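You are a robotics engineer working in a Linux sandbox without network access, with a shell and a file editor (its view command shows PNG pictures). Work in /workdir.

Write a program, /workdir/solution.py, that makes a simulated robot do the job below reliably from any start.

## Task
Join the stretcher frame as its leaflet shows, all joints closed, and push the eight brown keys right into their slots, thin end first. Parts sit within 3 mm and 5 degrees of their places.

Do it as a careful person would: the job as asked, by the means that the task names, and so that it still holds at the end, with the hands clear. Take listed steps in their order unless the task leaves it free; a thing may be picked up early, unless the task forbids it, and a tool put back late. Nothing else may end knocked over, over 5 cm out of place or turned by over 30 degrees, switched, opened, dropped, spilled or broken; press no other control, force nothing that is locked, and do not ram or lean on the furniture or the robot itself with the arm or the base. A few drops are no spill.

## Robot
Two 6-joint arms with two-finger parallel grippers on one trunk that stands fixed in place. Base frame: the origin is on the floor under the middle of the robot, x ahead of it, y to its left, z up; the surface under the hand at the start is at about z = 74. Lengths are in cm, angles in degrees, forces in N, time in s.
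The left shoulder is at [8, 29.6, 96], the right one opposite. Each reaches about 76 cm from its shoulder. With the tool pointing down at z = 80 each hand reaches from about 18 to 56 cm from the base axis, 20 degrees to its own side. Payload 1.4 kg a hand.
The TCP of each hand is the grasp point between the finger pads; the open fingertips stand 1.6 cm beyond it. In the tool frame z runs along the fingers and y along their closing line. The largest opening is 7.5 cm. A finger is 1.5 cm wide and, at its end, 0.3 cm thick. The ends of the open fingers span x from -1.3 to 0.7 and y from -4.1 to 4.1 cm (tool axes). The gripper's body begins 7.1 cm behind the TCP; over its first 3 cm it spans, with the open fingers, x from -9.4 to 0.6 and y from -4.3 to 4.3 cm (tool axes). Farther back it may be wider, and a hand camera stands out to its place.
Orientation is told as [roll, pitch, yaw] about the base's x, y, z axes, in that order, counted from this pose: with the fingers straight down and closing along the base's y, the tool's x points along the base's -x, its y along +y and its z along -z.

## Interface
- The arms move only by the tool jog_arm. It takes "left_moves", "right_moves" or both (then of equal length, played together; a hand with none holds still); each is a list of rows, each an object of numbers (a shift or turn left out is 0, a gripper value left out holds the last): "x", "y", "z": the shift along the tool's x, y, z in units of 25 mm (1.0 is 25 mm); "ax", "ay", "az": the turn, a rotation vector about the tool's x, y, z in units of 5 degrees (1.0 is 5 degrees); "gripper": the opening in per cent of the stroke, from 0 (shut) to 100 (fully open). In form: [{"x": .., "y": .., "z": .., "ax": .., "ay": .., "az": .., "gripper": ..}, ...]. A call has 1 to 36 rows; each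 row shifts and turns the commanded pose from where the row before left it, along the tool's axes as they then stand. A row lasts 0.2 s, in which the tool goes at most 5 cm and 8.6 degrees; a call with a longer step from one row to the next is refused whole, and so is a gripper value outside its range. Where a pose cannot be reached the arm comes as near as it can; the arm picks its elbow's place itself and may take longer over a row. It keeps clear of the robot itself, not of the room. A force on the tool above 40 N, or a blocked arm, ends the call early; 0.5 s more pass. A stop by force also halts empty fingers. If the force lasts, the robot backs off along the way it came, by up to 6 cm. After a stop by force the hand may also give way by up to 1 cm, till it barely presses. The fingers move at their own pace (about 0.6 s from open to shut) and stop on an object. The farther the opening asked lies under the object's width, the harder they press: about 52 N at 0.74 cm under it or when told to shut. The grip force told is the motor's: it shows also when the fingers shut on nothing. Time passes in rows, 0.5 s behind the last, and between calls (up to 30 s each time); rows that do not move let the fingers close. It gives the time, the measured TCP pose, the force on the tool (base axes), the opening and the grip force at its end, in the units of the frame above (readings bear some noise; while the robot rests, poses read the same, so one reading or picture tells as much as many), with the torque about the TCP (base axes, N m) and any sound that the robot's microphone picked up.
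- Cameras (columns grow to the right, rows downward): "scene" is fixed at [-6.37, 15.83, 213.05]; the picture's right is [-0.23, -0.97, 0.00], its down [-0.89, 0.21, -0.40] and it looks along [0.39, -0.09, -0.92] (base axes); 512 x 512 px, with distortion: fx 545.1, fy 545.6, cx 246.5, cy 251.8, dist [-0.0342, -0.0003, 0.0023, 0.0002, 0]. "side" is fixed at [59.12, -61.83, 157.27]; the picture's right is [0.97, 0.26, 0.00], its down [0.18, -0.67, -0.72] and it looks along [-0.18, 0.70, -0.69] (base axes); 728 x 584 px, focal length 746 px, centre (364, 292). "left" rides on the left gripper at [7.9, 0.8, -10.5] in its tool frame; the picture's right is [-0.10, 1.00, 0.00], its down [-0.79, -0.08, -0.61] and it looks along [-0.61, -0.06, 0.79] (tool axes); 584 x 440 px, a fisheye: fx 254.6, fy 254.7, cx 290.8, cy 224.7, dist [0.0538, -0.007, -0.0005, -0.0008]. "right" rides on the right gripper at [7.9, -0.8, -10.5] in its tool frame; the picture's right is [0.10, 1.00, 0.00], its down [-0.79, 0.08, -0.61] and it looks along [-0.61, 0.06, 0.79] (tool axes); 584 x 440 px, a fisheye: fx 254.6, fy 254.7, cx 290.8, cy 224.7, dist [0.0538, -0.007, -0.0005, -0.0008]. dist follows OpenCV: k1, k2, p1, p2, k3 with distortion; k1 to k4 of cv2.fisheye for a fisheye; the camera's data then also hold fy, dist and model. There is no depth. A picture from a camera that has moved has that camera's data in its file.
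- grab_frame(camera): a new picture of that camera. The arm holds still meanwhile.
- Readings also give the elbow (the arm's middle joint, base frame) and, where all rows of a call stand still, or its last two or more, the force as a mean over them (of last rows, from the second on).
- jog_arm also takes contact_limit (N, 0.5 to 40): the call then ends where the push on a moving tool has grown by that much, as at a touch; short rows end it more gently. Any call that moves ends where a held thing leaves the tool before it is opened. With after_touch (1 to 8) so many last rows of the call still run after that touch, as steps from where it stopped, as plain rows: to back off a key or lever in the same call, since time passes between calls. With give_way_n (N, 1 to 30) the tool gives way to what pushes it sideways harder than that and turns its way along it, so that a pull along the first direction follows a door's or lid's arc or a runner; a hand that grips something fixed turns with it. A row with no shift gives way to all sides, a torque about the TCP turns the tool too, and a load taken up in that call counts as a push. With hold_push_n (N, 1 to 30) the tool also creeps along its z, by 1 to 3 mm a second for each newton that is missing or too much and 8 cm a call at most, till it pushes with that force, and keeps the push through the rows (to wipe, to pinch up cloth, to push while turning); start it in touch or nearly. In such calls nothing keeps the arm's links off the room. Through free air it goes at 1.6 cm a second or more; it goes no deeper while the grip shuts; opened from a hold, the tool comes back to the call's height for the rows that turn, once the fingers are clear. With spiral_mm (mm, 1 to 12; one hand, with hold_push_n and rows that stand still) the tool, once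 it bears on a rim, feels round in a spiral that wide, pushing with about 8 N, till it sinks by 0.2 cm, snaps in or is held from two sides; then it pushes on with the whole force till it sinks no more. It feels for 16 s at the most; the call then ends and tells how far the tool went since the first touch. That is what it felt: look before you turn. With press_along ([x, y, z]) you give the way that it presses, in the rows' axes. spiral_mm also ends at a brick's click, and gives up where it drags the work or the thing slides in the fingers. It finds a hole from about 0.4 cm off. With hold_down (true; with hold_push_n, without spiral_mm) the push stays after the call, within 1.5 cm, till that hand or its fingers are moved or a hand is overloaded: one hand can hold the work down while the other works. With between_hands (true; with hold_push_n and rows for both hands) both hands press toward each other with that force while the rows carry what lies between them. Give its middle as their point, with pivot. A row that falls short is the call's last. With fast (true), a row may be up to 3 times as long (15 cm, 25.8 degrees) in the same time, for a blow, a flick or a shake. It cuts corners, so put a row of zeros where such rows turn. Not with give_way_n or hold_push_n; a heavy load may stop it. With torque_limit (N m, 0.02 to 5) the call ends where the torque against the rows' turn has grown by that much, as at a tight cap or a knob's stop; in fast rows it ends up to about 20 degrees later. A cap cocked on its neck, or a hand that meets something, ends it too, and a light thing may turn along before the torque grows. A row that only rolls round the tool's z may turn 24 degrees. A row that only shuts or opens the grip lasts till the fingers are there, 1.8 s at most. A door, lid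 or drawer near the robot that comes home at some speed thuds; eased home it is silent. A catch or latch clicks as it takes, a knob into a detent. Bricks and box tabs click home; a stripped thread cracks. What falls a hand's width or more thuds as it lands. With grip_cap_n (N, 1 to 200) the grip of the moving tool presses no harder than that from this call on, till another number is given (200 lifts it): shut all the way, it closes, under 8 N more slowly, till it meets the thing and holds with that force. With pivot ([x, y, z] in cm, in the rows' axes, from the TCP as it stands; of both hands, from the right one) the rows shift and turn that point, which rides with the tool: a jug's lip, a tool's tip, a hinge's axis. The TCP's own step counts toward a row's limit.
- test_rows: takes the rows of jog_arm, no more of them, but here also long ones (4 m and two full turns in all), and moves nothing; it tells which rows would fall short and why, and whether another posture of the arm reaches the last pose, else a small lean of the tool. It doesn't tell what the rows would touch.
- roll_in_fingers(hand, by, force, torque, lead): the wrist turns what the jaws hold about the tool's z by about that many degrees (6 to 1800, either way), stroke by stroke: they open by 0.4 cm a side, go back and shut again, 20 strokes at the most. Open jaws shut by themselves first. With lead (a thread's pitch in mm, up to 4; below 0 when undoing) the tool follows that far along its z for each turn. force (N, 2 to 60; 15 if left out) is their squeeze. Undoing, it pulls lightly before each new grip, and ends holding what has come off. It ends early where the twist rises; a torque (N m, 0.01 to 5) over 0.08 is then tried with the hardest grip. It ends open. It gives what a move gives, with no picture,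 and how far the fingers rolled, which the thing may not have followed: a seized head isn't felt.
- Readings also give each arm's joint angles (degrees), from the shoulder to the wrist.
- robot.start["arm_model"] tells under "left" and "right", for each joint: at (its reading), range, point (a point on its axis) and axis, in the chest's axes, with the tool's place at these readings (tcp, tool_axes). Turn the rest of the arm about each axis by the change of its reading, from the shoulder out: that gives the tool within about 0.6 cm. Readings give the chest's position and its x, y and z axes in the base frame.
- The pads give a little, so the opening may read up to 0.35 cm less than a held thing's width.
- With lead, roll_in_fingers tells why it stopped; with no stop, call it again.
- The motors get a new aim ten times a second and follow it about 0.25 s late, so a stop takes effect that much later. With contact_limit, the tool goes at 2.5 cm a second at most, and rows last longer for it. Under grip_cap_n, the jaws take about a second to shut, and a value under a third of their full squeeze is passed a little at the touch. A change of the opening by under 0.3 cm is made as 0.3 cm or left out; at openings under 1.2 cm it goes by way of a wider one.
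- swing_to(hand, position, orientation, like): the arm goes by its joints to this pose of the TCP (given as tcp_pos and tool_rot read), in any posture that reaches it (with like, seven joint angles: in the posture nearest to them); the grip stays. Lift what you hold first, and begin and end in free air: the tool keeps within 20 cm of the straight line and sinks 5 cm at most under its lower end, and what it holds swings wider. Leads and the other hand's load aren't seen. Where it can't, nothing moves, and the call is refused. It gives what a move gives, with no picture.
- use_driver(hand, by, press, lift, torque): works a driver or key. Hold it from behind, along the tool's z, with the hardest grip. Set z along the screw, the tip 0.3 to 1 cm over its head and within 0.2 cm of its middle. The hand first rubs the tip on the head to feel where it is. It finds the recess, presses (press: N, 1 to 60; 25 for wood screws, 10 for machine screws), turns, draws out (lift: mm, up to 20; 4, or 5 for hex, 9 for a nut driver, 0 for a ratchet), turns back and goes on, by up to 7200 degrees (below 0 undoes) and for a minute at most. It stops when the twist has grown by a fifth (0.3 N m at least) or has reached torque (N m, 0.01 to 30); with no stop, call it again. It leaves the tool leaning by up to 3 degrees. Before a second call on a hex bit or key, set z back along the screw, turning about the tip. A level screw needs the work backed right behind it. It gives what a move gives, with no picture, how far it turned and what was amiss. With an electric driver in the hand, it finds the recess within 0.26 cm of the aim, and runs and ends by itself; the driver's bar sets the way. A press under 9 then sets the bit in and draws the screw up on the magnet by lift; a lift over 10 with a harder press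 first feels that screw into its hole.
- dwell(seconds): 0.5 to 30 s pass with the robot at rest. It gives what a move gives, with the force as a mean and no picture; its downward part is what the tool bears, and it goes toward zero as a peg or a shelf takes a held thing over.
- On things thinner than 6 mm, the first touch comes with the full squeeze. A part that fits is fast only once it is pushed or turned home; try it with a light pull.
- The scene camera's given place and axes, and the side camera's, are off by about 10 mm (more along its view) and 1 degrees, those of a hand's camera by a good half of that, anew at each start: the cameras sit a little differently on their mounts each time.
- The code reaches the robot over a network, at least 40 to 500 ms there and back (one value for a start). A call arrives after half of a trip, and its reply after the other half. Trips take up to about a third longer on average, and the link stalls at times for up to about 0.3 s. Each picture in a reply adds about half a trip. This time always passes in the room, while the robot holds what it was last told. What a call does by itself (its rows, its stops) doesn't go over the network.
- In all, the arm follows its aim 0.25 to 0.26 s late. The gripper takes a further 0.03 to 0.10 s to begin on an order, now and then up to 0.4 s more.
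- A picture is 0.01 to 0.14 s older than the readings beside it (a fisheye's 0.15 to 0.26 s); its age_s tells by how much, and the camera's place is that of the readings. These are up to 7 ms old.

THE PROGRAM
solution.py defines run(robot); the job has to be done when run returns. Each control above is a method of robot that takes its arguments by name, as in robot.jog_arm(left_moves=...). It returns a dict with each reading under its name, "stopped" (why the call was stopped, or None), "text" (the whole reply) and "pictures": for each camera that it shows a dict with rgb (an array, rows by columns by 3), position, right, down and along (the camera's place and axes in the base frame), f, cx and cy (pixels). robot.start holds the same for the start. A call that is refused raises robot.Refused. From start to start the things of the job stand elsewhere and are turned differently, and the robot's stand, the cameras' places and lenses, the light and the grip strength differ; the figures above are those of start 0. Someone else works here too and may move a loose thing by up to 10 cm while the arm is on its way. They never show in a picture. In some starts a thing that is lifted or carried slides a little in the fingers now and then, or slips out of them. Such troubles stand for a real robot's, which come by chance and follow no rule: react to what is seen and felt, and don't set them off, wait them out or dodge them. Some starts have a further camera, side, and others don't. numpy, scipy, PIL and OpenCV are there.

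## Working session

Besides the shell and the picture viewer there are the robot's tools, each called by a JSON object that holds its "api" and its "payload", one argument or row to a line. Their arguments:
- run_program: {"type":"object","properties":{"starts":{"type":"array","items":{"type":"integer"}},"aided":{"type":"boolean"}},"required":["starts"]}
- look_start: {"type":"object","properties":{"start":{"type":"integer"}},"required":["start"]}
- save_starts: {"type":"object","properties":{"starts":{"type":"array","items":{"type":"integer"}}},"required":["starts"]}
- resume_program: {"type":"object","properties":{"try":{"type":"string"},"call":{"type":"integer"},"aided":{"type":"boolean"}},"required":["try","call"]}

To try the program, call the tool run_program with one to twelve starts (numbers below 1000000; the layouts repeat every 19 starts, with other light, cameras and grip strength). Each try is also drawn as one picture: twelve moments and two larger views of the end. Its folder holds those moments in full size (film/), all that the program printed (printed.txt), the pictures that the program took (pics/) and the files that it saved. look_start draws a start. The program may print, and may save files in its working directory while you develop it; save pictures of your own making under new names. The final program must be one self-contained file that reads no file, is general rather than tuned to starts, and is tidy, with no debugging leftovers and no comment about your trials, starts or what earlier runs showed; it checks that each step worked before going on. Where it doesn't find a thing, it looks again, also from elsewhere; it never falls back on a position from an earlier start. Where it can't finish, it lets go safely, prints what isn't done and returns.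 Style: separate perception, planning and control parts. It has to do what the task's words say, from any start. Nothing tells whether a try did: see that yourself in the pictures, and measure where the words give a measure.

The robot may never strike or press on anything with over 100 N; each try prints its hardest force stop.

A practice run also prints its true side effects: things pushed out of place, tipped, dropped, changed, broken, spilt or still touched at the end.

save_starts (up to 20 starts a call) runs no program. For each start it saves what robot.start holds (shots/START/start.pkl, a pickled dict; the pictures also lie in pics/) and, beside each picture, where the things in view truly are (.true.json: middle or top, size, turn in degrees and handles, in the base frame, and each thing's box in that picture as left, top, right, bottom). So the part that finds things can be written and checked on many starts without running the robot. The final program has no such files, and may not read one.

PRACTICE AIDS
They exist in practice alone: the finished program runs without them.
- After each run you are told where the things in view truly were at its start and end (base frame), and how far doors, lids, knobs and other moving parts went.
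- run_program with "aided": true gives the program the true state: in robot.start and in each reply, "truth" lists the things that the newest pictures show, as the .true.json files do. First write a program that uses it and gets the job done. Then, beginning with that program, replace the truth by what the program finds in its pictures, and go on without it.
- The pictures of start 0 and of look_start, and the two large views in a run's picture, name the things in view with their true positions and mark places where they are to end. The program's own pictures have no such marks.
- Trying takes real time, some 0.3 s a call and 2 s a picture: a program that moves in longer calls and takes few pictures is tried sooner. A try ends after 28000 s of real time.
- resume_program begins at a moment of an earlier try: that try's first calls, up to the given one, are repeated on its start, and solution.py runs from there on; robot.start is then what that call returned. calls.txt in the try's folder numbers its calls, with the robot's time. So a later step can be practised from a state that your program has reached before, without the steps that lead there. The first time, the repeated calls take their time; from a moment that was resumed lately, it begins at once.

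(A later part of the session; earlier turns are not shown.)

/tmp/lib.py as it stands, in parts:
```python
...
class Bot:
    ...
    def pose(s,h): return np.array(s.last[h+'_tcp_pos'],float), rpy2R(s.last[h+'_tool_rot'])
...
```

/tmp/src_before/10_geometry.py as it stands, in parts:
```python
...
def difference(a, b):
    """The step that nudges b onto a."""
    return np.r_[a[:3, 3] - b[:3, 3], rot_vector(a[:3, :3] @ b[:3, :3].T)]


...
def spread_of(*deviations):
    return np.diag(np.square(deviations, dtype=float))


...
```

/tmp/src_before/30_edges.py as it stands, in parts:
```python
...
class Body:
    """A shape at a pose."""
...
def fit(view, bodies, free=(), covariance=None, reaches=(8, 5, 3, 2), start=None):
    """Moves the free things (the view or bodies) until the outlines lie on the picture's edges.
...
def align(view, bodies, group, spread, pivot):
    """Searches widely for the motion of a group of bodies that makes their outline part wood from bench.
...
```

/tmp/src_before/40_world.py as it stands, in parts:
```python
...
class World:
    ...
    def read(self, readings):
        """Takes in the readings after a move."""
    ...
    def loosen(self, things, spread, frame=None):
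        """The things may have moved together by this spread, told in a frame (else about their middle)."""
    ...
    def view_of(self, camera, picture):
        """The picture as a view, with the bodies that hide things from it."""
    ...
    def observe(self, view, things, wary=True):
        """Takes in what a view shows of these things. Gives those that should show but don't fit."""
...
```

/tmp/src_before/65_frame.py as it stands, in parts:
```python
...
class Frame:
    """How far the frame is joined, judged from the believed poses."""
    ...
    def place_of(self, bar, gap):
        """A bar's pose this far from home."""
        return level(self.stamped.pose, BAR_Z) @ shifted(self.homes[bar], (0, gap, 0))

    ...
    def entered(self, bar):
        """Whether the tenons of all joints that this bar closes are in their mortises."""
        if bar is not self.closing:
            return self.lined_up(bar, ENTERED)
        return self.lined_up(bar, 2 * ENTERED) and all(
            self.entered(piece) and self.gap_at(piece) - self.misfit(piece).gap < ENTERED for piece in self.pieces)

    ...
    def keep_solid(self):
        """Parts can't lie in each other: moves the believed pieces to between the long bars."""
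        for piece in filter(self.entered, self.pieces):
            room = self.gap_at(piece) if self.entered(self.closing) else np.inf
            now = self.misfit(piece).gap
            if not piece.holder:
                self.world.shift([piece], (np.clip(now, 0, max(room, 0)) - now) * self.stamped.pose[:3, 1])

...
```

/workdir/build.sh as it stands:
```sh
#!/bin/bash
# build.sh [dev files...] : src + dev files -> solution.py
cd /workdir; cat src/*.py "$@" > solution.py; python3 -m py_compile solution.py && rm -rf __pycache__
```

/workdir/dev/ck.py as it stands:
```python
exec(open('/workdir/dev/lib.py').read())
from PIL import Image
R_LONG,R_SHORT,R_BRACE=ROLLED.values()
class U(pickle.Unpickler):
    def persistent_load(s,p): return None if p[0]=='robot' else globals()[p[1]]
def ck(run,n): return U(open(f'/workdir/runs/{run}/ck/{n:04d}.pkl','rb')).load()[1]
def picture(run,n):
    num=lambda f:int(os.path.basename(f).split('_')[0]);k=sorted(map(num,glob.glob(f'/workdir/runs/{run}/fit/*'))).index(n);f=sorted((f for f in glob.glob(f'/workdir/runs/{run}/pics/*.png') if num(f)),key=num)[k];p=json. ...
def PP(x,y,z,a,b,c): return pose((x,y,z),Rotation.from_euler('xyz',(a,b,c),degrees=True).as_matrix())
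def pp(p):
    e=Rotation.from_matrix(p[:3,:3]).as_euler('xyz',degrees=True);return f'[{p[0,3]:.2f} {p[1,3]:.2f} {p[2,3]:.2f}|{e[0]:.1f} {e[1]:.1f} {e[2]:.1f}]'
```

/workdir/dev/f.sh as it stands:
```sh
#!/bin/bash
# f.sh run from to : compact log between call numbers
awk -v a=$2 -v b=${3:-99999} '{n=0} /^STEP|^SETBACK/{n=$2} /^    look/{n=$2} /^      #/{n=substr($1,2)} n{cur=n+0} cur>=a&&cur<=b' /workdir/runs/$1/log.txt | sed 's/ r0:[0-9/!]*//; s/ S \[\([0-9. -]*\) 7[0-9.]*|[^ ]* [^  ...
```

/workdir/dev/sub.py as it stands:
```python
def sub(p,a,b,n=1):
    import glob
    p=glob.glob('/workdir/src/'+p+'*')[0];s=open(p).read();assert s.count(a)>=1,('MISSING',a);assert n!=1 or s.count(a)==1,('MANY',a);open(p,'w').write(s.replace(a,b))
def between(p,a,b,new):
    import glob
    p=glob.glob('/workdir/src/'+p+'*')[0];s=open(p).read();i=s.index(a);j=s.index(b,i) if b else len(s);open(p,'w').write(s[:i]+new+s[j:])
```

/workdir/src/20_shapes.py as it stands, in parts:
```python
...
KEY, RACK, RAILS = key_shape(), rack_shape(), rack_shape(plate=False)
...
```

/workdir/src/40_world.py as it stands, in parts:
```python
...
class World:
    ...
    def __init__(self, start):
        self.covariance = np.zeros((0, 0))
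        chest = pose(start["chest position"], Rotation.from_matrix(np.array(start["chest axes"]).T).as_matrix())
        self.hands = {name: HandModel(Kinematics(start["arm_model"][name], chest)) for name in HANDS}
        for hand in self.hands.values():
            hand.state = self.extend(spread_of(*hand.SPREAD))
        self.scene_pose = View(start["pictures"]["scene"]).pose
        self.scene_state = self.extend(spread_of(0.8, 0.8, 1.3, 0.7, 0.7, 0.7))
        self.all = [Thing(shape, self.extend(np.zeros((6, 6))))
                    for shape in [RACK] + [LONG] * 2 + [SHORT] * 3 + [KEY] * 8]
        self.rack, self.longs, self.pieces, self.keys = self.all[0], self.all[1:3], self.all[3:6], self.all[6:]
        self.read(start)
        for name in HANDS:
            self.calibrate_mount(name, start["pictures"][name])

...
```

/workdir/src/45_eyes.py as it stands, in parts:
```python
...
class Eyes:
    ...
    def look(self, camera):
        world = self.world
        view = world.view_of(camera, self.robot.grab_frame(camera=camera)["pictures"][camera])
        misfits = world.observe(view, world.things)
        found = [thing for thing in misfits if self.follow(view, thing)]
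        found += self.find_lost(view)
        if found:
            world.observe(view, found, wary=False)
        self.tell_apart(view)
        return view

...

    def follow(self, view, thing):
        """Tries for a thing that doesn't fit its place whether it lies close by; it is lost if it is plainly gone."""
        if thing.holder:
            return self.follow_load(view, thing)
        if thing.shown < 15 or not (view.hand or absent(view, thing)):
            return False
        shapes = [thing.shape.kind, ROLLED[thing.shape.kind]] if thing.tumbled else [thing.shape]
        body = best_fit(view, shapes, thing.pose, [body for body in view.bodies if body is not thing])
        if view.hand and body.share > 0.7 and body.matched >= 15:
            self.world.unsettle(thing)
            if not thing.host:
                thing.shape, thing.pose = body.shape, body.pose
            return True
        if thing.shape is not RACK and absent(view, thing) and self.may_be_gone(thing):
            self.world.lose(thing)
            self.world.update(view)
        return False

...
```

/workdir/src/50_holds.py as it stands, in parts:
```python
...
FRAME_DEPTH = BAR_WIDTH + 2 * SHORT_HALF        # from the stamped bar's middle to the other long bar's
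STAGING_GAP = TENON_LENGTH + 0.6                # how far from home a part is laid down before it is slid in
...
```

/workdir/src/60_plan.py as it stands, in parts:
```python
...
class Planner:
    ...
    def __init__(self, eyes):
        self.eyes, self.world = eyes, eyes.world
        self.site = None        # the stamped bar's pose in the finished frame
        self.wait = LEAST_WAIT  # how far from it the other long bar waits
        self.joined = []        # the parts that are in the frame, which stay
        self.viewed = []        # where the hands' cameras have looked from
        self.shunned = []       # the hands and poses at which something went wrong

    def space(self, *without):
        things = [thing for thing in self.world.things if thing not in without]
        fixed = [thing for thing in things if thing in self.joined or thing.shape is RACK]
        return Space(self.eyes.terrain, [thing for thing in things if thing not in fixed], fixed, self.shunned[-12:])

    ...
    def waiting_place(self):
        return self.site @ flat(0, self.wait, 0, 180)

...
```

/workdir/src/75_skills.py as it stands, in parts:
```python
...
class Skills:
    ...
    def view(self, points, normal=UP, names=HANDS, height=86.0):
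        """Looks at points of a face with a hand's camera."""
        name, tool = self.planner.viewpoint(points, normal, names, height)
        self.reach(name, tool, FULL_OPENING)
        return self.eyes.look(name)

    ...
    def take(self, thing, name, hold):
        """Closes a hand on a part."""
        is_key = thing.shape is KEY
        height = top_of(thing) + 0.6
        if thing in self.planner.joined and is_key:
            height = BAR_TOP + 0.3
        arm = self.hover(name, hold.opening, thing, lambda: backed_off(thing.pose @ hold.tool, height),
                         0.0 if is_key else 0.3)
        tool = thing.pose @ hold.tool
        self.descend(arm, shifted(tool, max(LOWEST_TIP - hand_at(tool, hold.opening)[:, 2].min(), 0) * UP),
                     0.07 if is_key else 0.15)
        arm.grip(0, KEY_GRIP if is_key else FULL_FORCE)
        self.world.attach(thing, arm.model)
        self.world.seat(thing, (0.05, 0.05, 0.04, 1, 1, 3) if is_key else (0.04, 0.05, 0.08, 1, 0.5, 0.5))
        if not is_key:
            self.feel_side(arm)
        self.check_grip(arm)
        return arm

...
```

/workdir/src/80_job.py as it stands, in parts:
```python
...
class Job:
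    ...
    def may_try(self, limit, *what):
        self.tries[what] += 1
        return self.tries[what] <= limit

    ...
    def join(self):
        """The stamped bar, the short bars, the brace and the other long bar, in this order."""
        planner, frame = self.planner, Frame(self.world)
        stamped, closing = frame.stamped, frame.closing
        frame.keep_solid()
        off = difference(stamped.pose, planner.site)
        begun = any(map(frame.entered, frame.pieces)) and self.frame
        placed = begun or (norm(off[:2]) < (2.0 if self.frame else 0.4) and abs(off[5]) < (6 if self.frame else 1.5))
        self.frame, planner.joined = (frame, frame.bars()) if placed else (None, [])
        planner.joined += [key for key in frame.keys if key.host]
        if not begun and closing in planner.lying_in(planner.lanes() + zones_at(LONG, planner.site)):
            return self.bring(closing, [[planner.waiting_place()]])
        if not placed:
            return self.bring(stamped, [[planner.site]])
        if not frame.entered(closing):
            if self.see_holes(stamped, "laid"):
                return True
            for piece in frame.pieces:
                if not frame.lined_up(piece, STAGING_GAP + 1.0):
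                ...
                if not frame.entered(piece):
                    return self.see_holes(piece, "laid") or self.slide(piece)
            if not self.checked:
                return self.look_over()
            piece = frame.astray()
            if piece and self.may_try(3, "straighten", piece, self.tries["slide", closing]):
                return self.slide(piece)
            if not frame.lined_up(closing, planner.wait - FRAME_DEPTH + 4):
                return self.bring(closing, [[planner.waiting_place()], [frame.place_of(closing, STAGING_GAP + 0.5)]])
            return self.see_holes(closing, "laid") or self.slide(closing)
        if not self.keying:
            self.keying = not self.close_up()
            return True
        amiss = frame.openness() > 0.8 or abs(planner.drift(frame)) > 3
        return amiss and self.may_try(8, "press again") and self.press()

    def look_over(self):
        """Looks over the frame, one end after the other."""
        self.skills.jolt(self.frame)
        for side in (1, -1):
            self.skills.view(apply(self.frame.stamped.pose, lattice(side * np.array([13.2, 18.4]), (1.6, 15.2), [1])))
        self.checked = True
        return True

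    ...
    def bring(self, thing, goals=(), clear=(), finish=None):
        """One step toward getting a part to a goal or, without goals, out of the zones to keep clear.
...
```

```bash
cd /workdir && cat dev/harness.py; ls runs/034_start3/ck | tr '\n' ' ' | cut -c1-600
```

```text
# ---------------- development harness (not part of the final program) ----------------
import pickle,time,json,io,os,sys,traceback
np.set_printoptions(precision=2,suppress=True,linewidth=200)
LOG=open('log.txt','w',buffering=1)
def say(*a): print(*a,file=LOG)
def pp(p):
    e=Rotation.from_matrix(p[:3,:3]).as_euler('xyz',degrees=True);return f'[{p[0,3]:.2f} {p[1,3]:.2f} {p[2,3]:.2f}|{e[0]:.1f} {e[1]:.1f} {e[2]:.1f}]'
class Spy:
    def __init__(s,robot): s.robot=robot;s.n=0;s.start=robot.start;s.Refused=robot.Refused;s.last=robot.start;s.truth=None
    def __getattr__(s,name):
        f=getattr(s.robot,name)
        def g(**k):
            s.n+=1;r=f(**k);s.truth=r.get('truth') or s.truth
            if name=='jog_arm':
                s.last=r;h='left' if 'left_moves' in k else 'right'
                extra=[l for l in r['text'].split('\n') if l and not l.startswith(('left_','right_','chest','clock','left joints','right joints','stops so far','truth'))]
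                say(f"      #{s.n} {h[0]} n={len(k[h+'_moves'])} t={r['clock']} p={r[h+'_tcp_pos']} r={r[h+'_tool_rot']} F={r[h+'_ft_force']} w={r[h+'_grip_width']} g={r[h+'_grip_force']}",'EVENT '+str(extra) if extra else '')
            return r
        return g
R_LONG,R_SHORT,R_BRACE=ROLLED.values()
SHAPES=dict(LONG=LONG,SHORT=SHORT,BRACE=BRACE,KEY=KEY,RACK=RACK,R_LONG=R_LONG,R_SHORT=R_SHORT,R_BRACE=R_BRACE)
class _P(pickle.Pickler):
    def persistent_id(s,o):
        if isinstance(o,Spy): return ('robot',)
        if isinstance(o,Shape):
            for k,v in SHAPES.items():
                if v is o: return ('g',k)
        if isinstance(o,type) and globals().get(o.__name__) is o and o.__module__==World.__module__: return ('g',o.__name__)
class _U(pickle.Unpickler):
    def persistent_load(s,p): return s.robot if p[0]=='robot' else globals()[p[1]]
JOB=None;SPY=None
def nm(t):
    W=JOB.world
    return {LONG:'S' if t is max(W.longs,key=lambda b:b.stamp) else 'L',SHORT:'s',BRACE:'b',KEY:'k',RACK:'r'}[t.shape.kind]+str(W.all.index(t))+('R' if t.shape is not t.shape.kind else '')
def show(a):
    if isinstance(a,Thing): return nm(a)+(pp(a.pose) if a.pose is not None else '')
    if isinstance(a,Arm): return a.name
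    if isinstance(a,Hold): z=a.tool[:3,2];return f'hold(at{a.tool[0,3]+1.6*z[0]:.1f} flip{int(a.tool[0,0]>0)} p{np.degrees(np.arcsin(z[0])):.0f} sk{a.skew})'
    if isinstance(a,(Grasp,Pull)): return a.name+' '+show(a.hold)+f' c{a.cost:.1f}'
    if isinstance(a,Slot): return f'slot({nm(a.bar)},{a.at})'
    if isinstance(a,np.ndarray): return pp(a) if a.shape==(4,4) else str(a.mean(0)) if a.ndim==2 else str(a)
    if isinstance(a,(str,float,int)): return str(a)
    return ''
def truth_of(t):
    names={LONG:'stretcher bar',SHORT:'short',BRACE:'brace',KEY:'canvas key',RACK:'key rest'}
    c=[x for x in SPY.truth or [] if names[t.shape.kind] in x['name'] and (t.shape.kind is not LONG or 'short' not in x['name'])]
    if not c: return ''
    x=min(c,key=lambda x:norm(x['centre']-t.pose[:3,3]));return f" T{x['centre']} {x['yaw']}"
def dump(view,name):
    im=cv2.resize(view.rgb.astype(np.uint8)[...,::-1],None,fx=2,fy=2,interpolation=cv2.INTER_CUBIC)
    o=getattr(view,'outline',None)
    if o is not None and hasattr(o,'target'):
        for p,k in zip(o.target-o.error[:,None]*o.normals,o.good):
            cv2.circle(im,tuple(np.rint(((p+.5)*2-.5)*16).astype(int).tolist()),14,(255,0,0) if k else (0,0,255),-1,cv2.LINE_AA,4)
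    os.makedirs('fit',exist_ok=True);cv2.imwrite(f'fit/{name}.jpg',im,[1,80])
def trace_calls(cls,names,indent):
    for name in names:
        def make(name,f):
            def g(self,*a,**k):
                say(indent+name,*filter(None,map(show,a)));return f(self,*a,**k)
            return g
        setattr(cls,name,make(name,getattr(cls,name)))
trace_calls(Skills,'survey view take lay pull slide line_up ease straighten glide enter advance aim squeeze put_down press square_up drag tip_over rake seek draw_out'.split(),'  ')
trace_calls(Job,['bring','close_up'],' ')
_look=Eyes.look
def look(self,camera):
    t=time.process_time();v=_look(self,camera);W=self.world;dump(v,f'{SPY.n:03d}_{camera}')
    out=f'    look {SPY.n} {camera} {time.process_time()-t:.1f}s '+' '.join(f'{nm(t)}:{t.matched}/{t.shown}'+('' if t in v.seen else '!') for t in W.things if t.shown>5 and (t.shape is not KEY or t.holder or t.share<.6))
    out+=''.join(' LOST '+nm(t) for t in W.all if t.lost)
    F=JOB.frame
    for t in W.things:
        if t.holder:
            out+=f'\n      held {nm(t)} {pp(t.pose)} grip {pp(t.grip)}{truth_of(t)}'
            if F and t in F.homes and F.lined_up(t,7): out+=f' misfit {np.array(F.misfit(t))} off {F.off_line(t):.2f} S {pp(F.stamped.pose)}'
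            if F and t.shape is LONG and F.entered(F.closing): out+=f' RACK {F.racking():.2f} gap {F.widest_gap():.2f}'
            if F and t.shape is KEY:
                s=min(F.slots,key=lambda s:norm(s.tip_of(t)))
                if norm(s.tip_of(t))<4: out+=f' tip {s.tip_of(t)} open {F.openness():.2f}'
    say(out);return v
Eyes.look=look
_note=Job.note
def note(self,e):
    say('SETBACK',SPY.n,e,[f.name for f in traceback.extract_tb(e.__traceback__)][1:]);_note(self,e)
Job.note=note
def status():
    F=JOB.frame
    if not F: return ' '.join(f'{nm(t)}({t.pose[0,3]:.1f},{t.pose[1,3]:.1f},{yaw_of(t.pose):.0f})f{t.facing:.1f}' for t in JOB.world.longs+JOB.world.pieces if not t.lost)
    return ' '.join(f'{nm(b)}{np.array(F.misfit(b))}' for b in F.homes if F.lined_up(b,7))+' keys '+' '.join(f'{s.tip_of(F.key_in(s))[0]:.2f}' for s in F.slots if F.key_in(s))
_find=Job.find_parts
def find_parts(self):
    say(f'STEP {SPY.n} t={SPY.last["clock"]}',status());os.makedirs('ck',exist_ok=True)
    with open(f'ck/{SPY.n:04d}.pkl','wb') as f: _P(f).dump((SPY.n,self))
    if globals().get('STOP_AT') and SPY.n>STOP_AT: raise GiveUp('dev stop')
    return _find(self)
Job.find_parts=find_parts
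def verdict(tr):
    g=lambda w:[np.array(x['centre'][:2]) for x in tr if w(x['name'])]
    try:
        S,=g(lambda n:'stamped' in n);L,=g(lambda n:n.startswith('long'));a,b=g(lambda n:'short' in n);u=unit(a-b)
        return f'gap {norm(L-S)-16.8:.2f} rack {(L-S)@u:.2f}'
    except Exception as e: return repr(e)
def run(robot):
    global JOB,SPY
    SPY=Spy(robot);t=time.time()
    try:
        if globals().get('RESUME'):
            u=_U(open(RESUME,'rb'));u.robot=SPY;SPY.n,JOB=u.load()
        else: JOB=Job(SPY)
        JOB.run();say('END',SPY.n,status(),f'{time.time()-t:.0f}s cpu {time.process_time():.0f}')
        tr=robot.grab_frame(camera="scene").get("truth")
        if tr: say("TRUE",verdict(tr))
    except Exception:
        say('CRASH',traceback.format_exc());print('CRASH')
0000.pkl 0003.pkl 0005.pkl 0007.pkl 0009.pkl 0012.pkl 0014.pkl 0016.pkl 0018.pkl 0020.pkl 0035.pkl 0052.pkl 0067.pkl 0083.pkl 0113.pkl 0130.pkl 0185.pkl 0202.pkl 0234.pkl 0239.pkl 0255.pkl 0259.pkl 0310.pkl 0315.pkl 0344.pkl 0400.pkl 0412.pkl 0438.pkl 0473.pkl 0486.pkl 0567.pkl 0597.pkl 0610.pkl 0633.pkl 0662.pkl 0675.pkl 0765.pkl 0785.pkl 0788.pkl 0790.pkl 0792.pkl 0811.pkl 0813.pkl 0815.pkl 0817.pkl 0819.pkl 0821.pkl 0823.pkl 0825.pkl 0827.pkl 0829.pkl 0831.pkl 0833.pkl 0835.pkl 0837.pkl 0840.pkl 0843.pkl 0845.pkl 0847.pkl 0849.pkl 0852.pkl 0854.pkl 0856.pkl 0859.pkl 0862.pkl 0864.pkl 0866.p
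```

```bash
cd /workdir && cp -r src /tmp/src_before_034fix && cat > /tmp/e1.py <<'EOF'
exec(open('/workdir/dev/sub.py').read())
# joined moves to the world
sub('60','''        self.joined = []        # the parts that are in the frame, which stay
''','')
sub('60','thing in self.joined or','thing in self.world.joined or')
sub('75','self.planner.joined','self.world.joined')
sub('40','''        self.read(start)
        for name''','''        self.joined = []        # the parts that are in the frame
        self.read(start)
        for name''')
sub('80','''        planner, frame = self.planner, Frame(self.world)
''','''        world, planner, frame = self.world, self.planner, Frame(self.world)
''')
sub('80','''        self.frame, planner.joined = (frame, frame.bars()) if placed else (None, [])
        planner.joined += [key for key in frame.keys if key.host]
''','''        self.frame, world.joined = (frame, frame.bars()) if placed else (None, [])
        world.joined += [key for key in frame.keys if key.host]
''')
sub('80','''                return self.bring(closing, [[planner.waiting_place()], [frame.place_of(closing, STAGING_GAP + 0.5)]])
''','''                gaps = (planner.wait - FRAME_DEPTH, STAGING_GAP + 0.5)
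                return self.bring(closing, [[frame.place_of(closing, gap)] for gap in gaps])
''')
sub('80','''        frame.keep_solid()
        off = difference''','''        frame.keep_solid()
        if self.keying and self.frame and not (self.checked or frame.entered(closing)):
            return self.look_over()
        off = difference''')
sub('80','self.may_try(8, "press again")','self.may_try(16, "press again")')
# regroup
sub('45','''        misfits = world.observe(view, world.things)
        found =''','''        misfits = world.observe(view, world.things)
        if self.regroup(view, view.seen + misfits):
            view.seen = []
            misfits = world.observe(view, world.things)
        found =''')
sub('45','''    def follow(self, view, thing):
''','''    def regroup(self, view, shown):
        """Where the joined bars fit badly, tries whether they have been pushed as a whole; tells whether they have."""
        world = self.world
        bars = [bar for bar in world.joined if bar.shape is not KEY and not (bar.holder or bar.lost)]
        if not view.hand or not any(bar.shown > 40 and bar.share < 0.72 for bar in bars if bar in shown):
            return False
        scenery = [Body(body.shape, body.pose, body.rides, traced=False) for body in view.bodies if body not in world.joined]

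        def fitted(motion):
            bodies = [Body(bar.shape, motion @ bar.pose) for bar in bars]
            fit(view, bodies + scenery, bodies, spread_of(*(0.3, 0.3, 0.002, 0.02, 0.02, 1.5) * len(bars)))
            return sum(body.matched for body in bodies) / max(sum(body.shown for body in bodies), 1)

        group = [Body(bar.shape, bar.pose) for bar in bars]
        middle = np.mean([bar.pose[:3, 3] for bar in bars], 0)
        motion = align(view, group + scenery, group, np.array((2.5, 2.5, 0, 0, 0, 4)), middle)
        if fitted(motion) < fitted(np.eye(4)) + 0.1:
            return False
        for bar in bars:
            bar.pose = motion @ bar.pose
            world.loosen([bar], (0.3, 0.3, 0, 0, 0, 1.5))
        world.loosen(bars, (0.5, 0.5, 0, 0, 0, 2))
        return True

    def follow(self, view, thing):
''')
EOF
python3 /tmp/e1.py && ./build.sh && cat dev/lib.py | head -20; W=200 dev/f.sh 034_start3 765 792
```

```text
import glob,os,pickle,json,sys,time
def source(upto='99'):
    return ''.join(open(f).read() for f in sorted(glob.glob('/workdir/src/*.py')) if os.path.basename(f)[:2]<=upto)
exec(compile(source(os.environ.get('UPTO','99')),'solution','exec'))
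def draw(view,bodies,outline=None,sc=2,crop=None):
    im=cv2.resize(view.rgb.astype(np.uint8)[...,::-1],None,fx=sc,fy=sc,interpolation=cv2.INTER_CUBIC)
    o=outline or Outline(view,bodies)
    px=view.pixels(o.points(view,bodies))
    g=getattr(o,'good',np.ones(len(px),bool))
    for p,k in zip(px,g):
        cv2.circle(im,tuple(np.rint(((p+.5)*sc-.5)*16).astype(int).tolist()),16,(255,0,0) if k else (0,0,255),-1,cv2.LINE_AA,4)
    if crop: im=im[crop[1]*sc:crop[3]*sc,crop[0]*sc:crop[2]*sc]
    return im
def grid(ims,cols):
    H=max(i.shape[0] for i in ims);W=max(i.shape[1] for i in ims)
    ims=[cv2.copyMakeBorder(i,0,H-i.shape[0],0,W-i.shape[1],0) for i in ims]
    while len(ims)%cols: ims.append(np.zeros_like(ims[0]))
    return np.vstack([np.hstack(ims[i:i+cols]) for i in range(0,len(ims),cols)])
def true_pose(t):
    n=t['name'];x,y,z=t['centre'];a=t['yaw']
look 765 right 0.7s S1:179/205 L2:156/184 k6:2/28! 
STEP 765 t=1260.0 s3[0.09 0.05 0.01] s5[ 0.01  0.14 -0.29] b4[0.15 0.09 0.06] L2[0.11 0.26 0.  ] keys 2.41 2.33 2.47 2.42
bring k9[36.24 9.08 74.25|-0.0 -0.0 117.7]
take k9[36.24 9.08 74.25|-0.0 -0.0 117.7] left hold(at-2.1 flip1 p0 sk0)
#766 r n=29 [19.95,-52.63,96.84] r=[-0.7,0.4,-1.7] F=[1.1,-1.4,0.5] w=3.04
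#767 l n=24 [39.01,5.2,78.33] r=[1.2,-2.8,-66.8] F=[-2.5,2.2,1.1] w=3.19
look 768 left 0.5s S1:187/199 L2:181/210 k6:3/30! 
#769 l n=4 [39.24,5.01,76.78] r=[1.5,-3.4,-66.8] F=[-0.4,0.4,0.3] w=3.19
look 770 left 0.5s S1:181/189 L2:183/211 k6:3/30! 
look 771 left 0.5s S1:181/189 L2:184/211 k6:3/30! 
#772 l n=3 [39.25,4.95,75.79] r=[1.5,-3.4,-66.8] F=[-2.3,1.1,1.3] w=3.19
#773 l n=6 [39.09,4.95,75.81] r=[1.4,-3.5,-66.4] F=[0.2,-0.8,3.6] w=1.7
#774 l n=5 [38.85,4.98,77.08] r=[1.4,-3.7,-66.5] F=[2.0,-0.9,-1.0] w=1.7
look 775 left 0.5s S1:183/204 L2:182/210 k6:2/30! k9:57/57 
held k9 [35.94 9.18 75.53|0.2 -1.0 114.9] grip [2.19 0.11 1.44|-179.9 1.4 2.9] T[38.1,8.3,75.5] 24.0
#776 l n=25 [38.96,8.68,77.1] r=[-2.7,-1.3,58.0] F=[1.4,0.6,-0.6] w=1.7
look 777 left 0.7s S1:125/187 L2:222/254 b4:66/68 k9:46/46 LOST s5
held k9 [36.00 8.67 75.53|-0.2 -1.3 -120.4] grip [2.23 0.08 1.38|-179.8 2.5 2.4] T[38.2,7.8,75.4] 150.0
lay left [36.51 8.80 74.25|0.0 0.0 -120.0]
#778 l n=2 [39.42,8.7,77.24] r=[-3.1,-2.4,58.5] F=[-0.9,1.1,0.1] w=1.7
#779 l n=4 [39.42,8.8,76.11] r=[-3.2,-2.4,58.7] F=[-0.3,-0.2,0.8] w=1.7
#780 l n=1 [39.35,8.71,75.94] r=[-3.1,-2.4,58.6] F=[-0.7,-0.2,1.2] w=1.7
#781 l n=2 [39.48,8.71,75.92] r=[-3.1,-2.3,58.7] F=[0.2,-0.7,0.1] w=3.0
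#782 l n=3 [39.22,8.78,77.58] r=[-3.1,-2.3,58.6] F=[1.1,-1.3,0.1] w=3.0
look 783 left 0.5s L2:222/257 b4:61/66 k12:0/9! LOST s5
#784 l n=4 [38.97,8.85,80.43] r=[-2.8,-2.3,58.4] F=[0.1,-0.7,-1.0] w=3.0
look 785 left 0.5s L2:228/265 b4:78/84 k12:0/8! LOST s5
STEP 785 t=1298.2 s3[ 0.1   0.05 -0.09] s5[-0.01  0.2  -0.39] L2[ 0.15  0.33 -0.16] keys 2.41 2.33 2.47 2.42
view [36.97 -0.51 74.  ]
#786 l n=22 [20.12,52.58,97.05] r=[3.5,-0.7,-4.2] F=[0.3,0.3,-0.9] w=3.0
#787 r n=21 [39.22,-12.87,87.99] r=[0.4,0.9,-16.2] F=[-2.1,-0.8,-0.3] w=7.49
look 788 right 0.4s b4:72/77 LOST s5
STEP 788 t=1309.2 s3[ 0.11  0.05 -0.12] s5[ 0.    0.23 -0.44] L2[ 0.16  0.33 -0.17] keys 2.41 2.32 2.47 2.42
survey
#789 r n=21 [20.04,-52.6,96.74] r=[-0.6,0.1,-1.5] F=[0.8,-1.6,0.3] w=7.49
look 790 scene 0.6s S1:115/166 L2:93/160 b4:53/60 k13:0/8! LOST s5
STEP 790 t=1314.8 s3[ 0.11  0.02 -0.15] s5[ 0.04  0.24 -0.52] L2[ 0.18  0.26 -0.23] keys 2.41 2.32 2.47 2.42
view [36.97 -0.51 74.  ]
#791 l n=27 [34.35,-3.73,88.94] r=[-31.5,-31.0,-0.2] F=[-1.6,1.1,0.5] w=7.46
look 792 left 0.6s S1:139/223 L2:91/138 b4:39/41 s5:108/134 k13:0/8!
STEP 792 t=1321.9 s3[ 0.1   0.04 -0.08] s5[1.48 0.1  1.68] L2[ 0.15  0.26 -0.09] keys 2.41 2.32 2.47 2.42
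bring b4[36.04 19.36 75.70|0.0 0.0 4.6]
bring L2[27.58 17.54 75.71|-0.2 0.1 -87.2]
take L2[27.58 17.54 75.71|-0.2 0.1 -87.2] left hold(at3.1 flip0 p0 sk0)
```

```bash
cd /workdir && cat > dev/rg.py <<'EOF'
exec(open('/workdir/dev/ck.py').read())
for run in sys.argv[1:]:
    have={int(os.path.basename(f).split('_')[0]) for f in glob.glob(f'runs/{run}/fit/*')}
    ns=[int(os.path.basename(f)[:4]) for f in sorted(glob.glob(f'runs/{run}/ck/*'))]
    tot=trig=0;out=[]
    for n in ns:
        if n not in have: continue
        J=ck(run,n);W=J.world;W.joined=J.planner.joined
        if not W.joined: continue
        p,cam=picture(run,n)
        if cam=='scene': continue
        v=W.view_of(cam,p);mis=W.observe(v,W.things);tot+=1
        bars=[b for b in W.joined if b.shape is not KEY and not(b.holder or b.lost)]
        if any(b.shown>40 and b.share<.72 for b in bars if b in v.seen+mis):
            trig+=1;before=[b.pose for b in bars];s0=' '.join(f'{b.matched}/{b.shown}' for b in bars if b in v.seen+mis)
            t=time.time();r=J.eyes.regroup(v,v.seen+mis);t=time.time()-t
            if r:
                v.seen=[];mis=W.observe(v,W.things)
                out.append(f'  {n} {s0} -> '+' '.join(f'{b.matched}/{b.shown}' for b in bars if b in v.seen+mis)+f' moved {difference(bars[0].pose,before[0])[[0,1,5]].round(2)} {t:.1f}s')
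            else: out.append(f'  {n} {s0} no')
    print(run,tot,trig);print('\n'.join(out[:8]))
EOF
(python3 dev/rg.py 034_start3 034_start13 032_start9 > /tmp/a.txt 2>&1 &); python3 dev/rg.py 034_start16 034_start0 032_start2 2>&1 | tail -40; sleep 20; cat /tmp/a.txt; ls runs
```

```text
034_start16 44 17
  600 119/137 62/94 93/95 92/102 324/325 no
  1080 106/234 0/24 7/220 -> 129/181 12/12 113/181 moved [0.97 3.82 0.44] 0.3s
  1082 72/157 2/7 14/51 134/189 -> 90/123 37/39 118/162 moved [0.89 3.67 0.42] 0.3s
  1086 148/253 25/52 98/169 no
  1089 122/182 65/112 88/158 no
  1092 57/131 19/84 -> 59/114 32/61 moved [-0.71  2.51  2.29] 0.2s
  1099 27/69 136/167 no
  1102 158/219 54/87 no
034_start0 65 10
  619 97/130 49/161 71/78 91/167 no
  621 176/195 27/64 92/147 no
  625 179/224 58/103 105/108 91/98 112/175 no
  644 109/153 37/48 68/81 no
  680 90/169 -> 99/146 moved [ 0.4   3.17 -0.29] 0.2s
  683 119/229 6/41 34/112 -> 156/210 43/44 88/90 moved [ 0.41  3.15 -0.46] 0.2s
  687 120/196 92/98 no
  689 123/179 80/83 no
032_start2 37 1
  923 141/154 33/48 144/144 102/106 154/170 no
034_start3 47 10
  765 176/202 19/105 4/105 155/184 -> 194/199 118/127 129/134 171/175 moved [-0.07  1.81 -0.03] 0.3s
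  785 119/221 1/9 78/84 228/265 no
  788 97/184 73/78 45/88 no
  813 0/53 no
  817 214/310 no
  821 37/52 no
  833 167/240 no
  856 83/128 no
034_start13 45 9
  1037 128/146 0/16 21/99 175/213 -> 135/138 24/68 100/103 192/197 moved [-0.03  2.03  0.04] 0.4s
  1082 124/178 27/27 121/182 no
  1092 125/178 33/65 no
  1095 86/116 71/104 139/176 no
  1109 73/120 12/37 -> 100/138 20/46 3/7 moved [ 2.84  0.11 -0.03] 0.1s
  1112 93/130 22/22 112/122 no
  1118 58/84 104/143 97/100 no
  1127 72/92 39/70 no
032_start9 40 0

032_start0
032_start10
032_start11
032_start12
032_start13
032_start16
032_start17
032_start18
032_start2
032_start3
032_start5
032_start9
034_start0
034_start1
034_start10
034_start11
034_start13
034_start16
034_start18
034_start3
034_start6
034_start9
```

```bash
cd /workdir && python3 dev/ks.py 032 | cut -c1-170 | head -40; cat dev/tr.py | head -30
```

```text
('flip0', 'long', '') fail/ok [3, 21]
('flip0', 'short', '-3.2') fail/ok [2, 1]
('flip0', 'short', '3.2') fail/ok [1, 5]
('flip1', 'long', '') fail/ok [1, 24]
('flip1', 'short', '-3.2') fail/ok [4, 18]
('flip1', 'short', '3.2') fail/ok [4, 17]
032_start0 left flip1 p0 s 3.2 1 -- [-0.34 -0.03 -0.08] [-0.05 -0.03 -0.12] roll/pitch 0.2 0.5
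032_start0 left flip1 p0 s 3.2 2 -- [-0.4  -0.01 -0.14] [-0.04 -0.2  -0.23] roll/pitch 0.1 0.9
032_start0 left flip1 p0 s 3.2 3 -- [-0.37  0.28  0.5 ] [-0.02 -0.18  0.17] roll/pitch -0.2 -0.1
032_start0 left flip1 p0 s 3.2 4 -- [-0.26 -0.1   0.11] [-0.12 -0.34 -0.05] roll/pitch 0.0 0.7
032_start11 left flip0 p7 S -13.2 1 -- [-0.47  0.18 -0.17] [ 0.05 -0.23  0.46] roll/pitch 0.0 -0.6
032_start11 left flip0 p7 S -13.2 2 OK [-0.18 -0.16 -0.11] [ 0.63 -0.15 -0.  ] roll/pitch 0.2 -2.7
032_start11 left flip1 p0 s 3.2 1 -- [-0.39  0.08 -0.01] [-0.15 -0.3  -0.23] roll/pitch -0.3 1.6
032_start11 left flip1 p0 s 3.2 2 OK [-0.41 -0.16 -0.33] [ 0.56 -0.01 -0.12] roll/pitch 0.0 0.8
032_start11 left flip1 p0 s -3.2 1 -- [-0.19  0.09  0.03] [-0.15  0.01 -0.02] roll/pitch -0.5 0.7
032_start11 left flip1 p0 s -3.2 2 OK [-0.26  0.22 -0.22] [ 0.61  0.09 -0.17] roll/pitch -0.2 0.0
032_start13 right flip0 p7 S -13.2 1 -- [-0.22 -0.01  0.02] [0.06 0.01 0.32] roll/pitch -0.2 -1.1
032_start13 right flip0 p7 S -13.2 2 OK [-0.12  0.07 -0.02] [ 0.66 -0.12  0.04] roll/pitch -0.2 -1.0
032_start13 right flip1 p7 s -3.2 1 -- [-0.46 -0.01  0.07] [-0.06  0.04 -0.11] roll/pitch 0.1 0.6
032_start13 right flip1 p7 s -3.2 2 OK [-0.34  0.04 -0.26] [ 0.67 -0.03 -0.22] roll/pitch -0.6 -1.4
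032_start13 right flip1 p7 s -3.2 3 -- [-0.31 -0.18  0.21] [-0.15 -0.06  0.21] roll/pitch -0.2 -0.0
032_start13 right flip1 p7 s -3.2 4 OK [-0.41  0.16 -0.02] [ 0.46  0.02 -0.1 ] roll/pitch -0.5 0.2
032_start16 right flip1 p0 L 13.2 1 -- [-0.14  0.05 -0.07] [ 0.1  -0.04 -0.07] roll/pitch 0.0 1.3
032_start16 right flip1 p0 L 13.2 2 -- [-0.23 -0.   -0.33] [ 0.09  0.   -0.16] roll/pitch 0.1 2.8
032_start16 right flip1 p0 L 13.2 3 -- [-0.2   0.18  0.19] [0.17 0.22 0.44] roll/pitch 0.1 1.5
032_start2 right flip0 p7 S -13.2 1 -- [-0.3  -0.09 -0.04] [0.14 0.12 0.33] roll/pitch 0.1 -1.9
032_start2 right flip0 p7 S -13.2 2 OK [-0.44 -0.1  -0.34] [ 0.62  0.01 -0.08] roll/pitch 0.3 -1.4
032_start3 right flip1 p-7 s 3.2 1 -- [ 0.02 -0.3  -0.3 ] [-0.07  0.2   0.02] roll/pitch 0.4 1.8
032_start3 right flip1 p-7 s 3.2 2 -- [-0.3  -0.28 -0.24] [-0.19 -0.03 -0.47] roll/pitch 0.3 3.3
032_start3 right flip1 p-7 s 3.2 3 OK [-0.2  -0.09  0.03] [0.49 0.18 0.35] roll/pitch -0.1 2.5
032_start3 left flip0 p0 s 3.2 1 -- [-0.38 -0.16 -0.1 ] [ 0.1 -0.   0.5] roll/pitch -0.6 -2.0
032_start3 left flip0 p0 s 3.2 2 OK [-0.34 -0.23 -0.27] [ 0.26 -0.14  0.18] roll/pitch -1.3 -8.7
032_start3 left flip0 p0 s 3.2 3 OK [-0.46 -0.04  0.35] [0.62 0.27 0.51] roll/pitch -1.2 -10.0
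032_start3 left flip0 p7 s -3.2 1 -- [-0.33  0.18 -0.1 ] [-3.24 -0.15 -0.28] roll/pitch -0.1 3.4
032_start3 left flip0 p7 s -3.2 1 -- [-0.39 -0.04 -0.06] [-0.14  0.18 -0.34] roll/pitch 1.9 3.8
032_start3 left flip0 p7 s -3.2 2 OK [-0.27  0.14 -0.19] [ 0.78 -0.04 -0.25] roll/pitch 1.6 3.1
032_start5 left flip1 p0 s -3.2 1 -- [-0.37  0.08 -0.14] [-0.02  0.04 -0.1 ] roll/pitch -0.0 -0.3
032_start5 left flip1 p0 s -3.2 2 OK [-0.3   0.2  -0.21] [ 0.63  0.08 -0.14] roll/pitch 0.1 0.3
032_start9 left flip1 p0 s 3.2 1 -- [-0.35 -0.17  0.08] [-0.01  0.06 -0.28] roll/pitch 0.2 0.4
032_start9 left flip1 p0 s 3.2 2 -- [-0.47 -0.23 -0.28] [-0.   -0.07 -0.34] roll/pitch 0.6 1.2
import json,glob,sys,numpy as np
T=[]
for f in sorted(glob.glob(f'/workdir/runs/{sys.argv[1]}_start*/log.txt')):
    for l in open(f):
        if l.startswith('TRIAL'): d=json.loads(l[6:]);d['run']=f.split('/')[3];T.append(d)
print(len(T))
for m in sorted({t['mode'] for t in T}):
    R=[t for t in T if t['mode']==m];ok=np.array([t['post'][0]>.22 for t in R]);off=np.array([t['off'] for t in R]);c=np.array([t['corner']!=0 for t in R])
    dg=np.array([t['dg'] for t in R]);post=np.array([t['post'] for t in R])
    print(m,len(R),f'ok {ok.mean():.2f} long {ok[~c].mean():.2f} short {ok[c].mean():.2f} | depth {np.median(post[ok,0]):.2f} | grip shift {np.percentile(np.linalg.norm(dg[:,:3],axis=1),[50,90,100]).round(2)} turn {np.percentile(np.linalg.norm(dg[:,3:],axis=1),[50,90,100]).round(1)}')
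    for name,v,e in(('aside',off[:,0],(-.3,-.15,0,.15,.3)),('above',off[:,1],(-.3,-.15,0,.12,.26,.4))):
        print('   ',name,' '.join(f'[{a},{b}) {ok[(v>=a)&(v<b)].sum()}/{((v>=a)&(v<b)).sum()}' for a,b in zip(e,e[1:])))
    F=[t for t in R if t['follow']];print('    follow',[t['end'][0] for t in F])
if len(sys.argv)>2:
    last=None
    for t in T:
        k=(t['run'],t['slot'])
        if k!=last: print();print(t['run'][4:],t['arm'][0],*t['slot'],end=': ');last=k
        print(f"{t['mode']}{'+' if t['post'][0]>.22 else '-'}{'f' if t['follow'] else ''}{t['open']:.1f}",end=' ')
```

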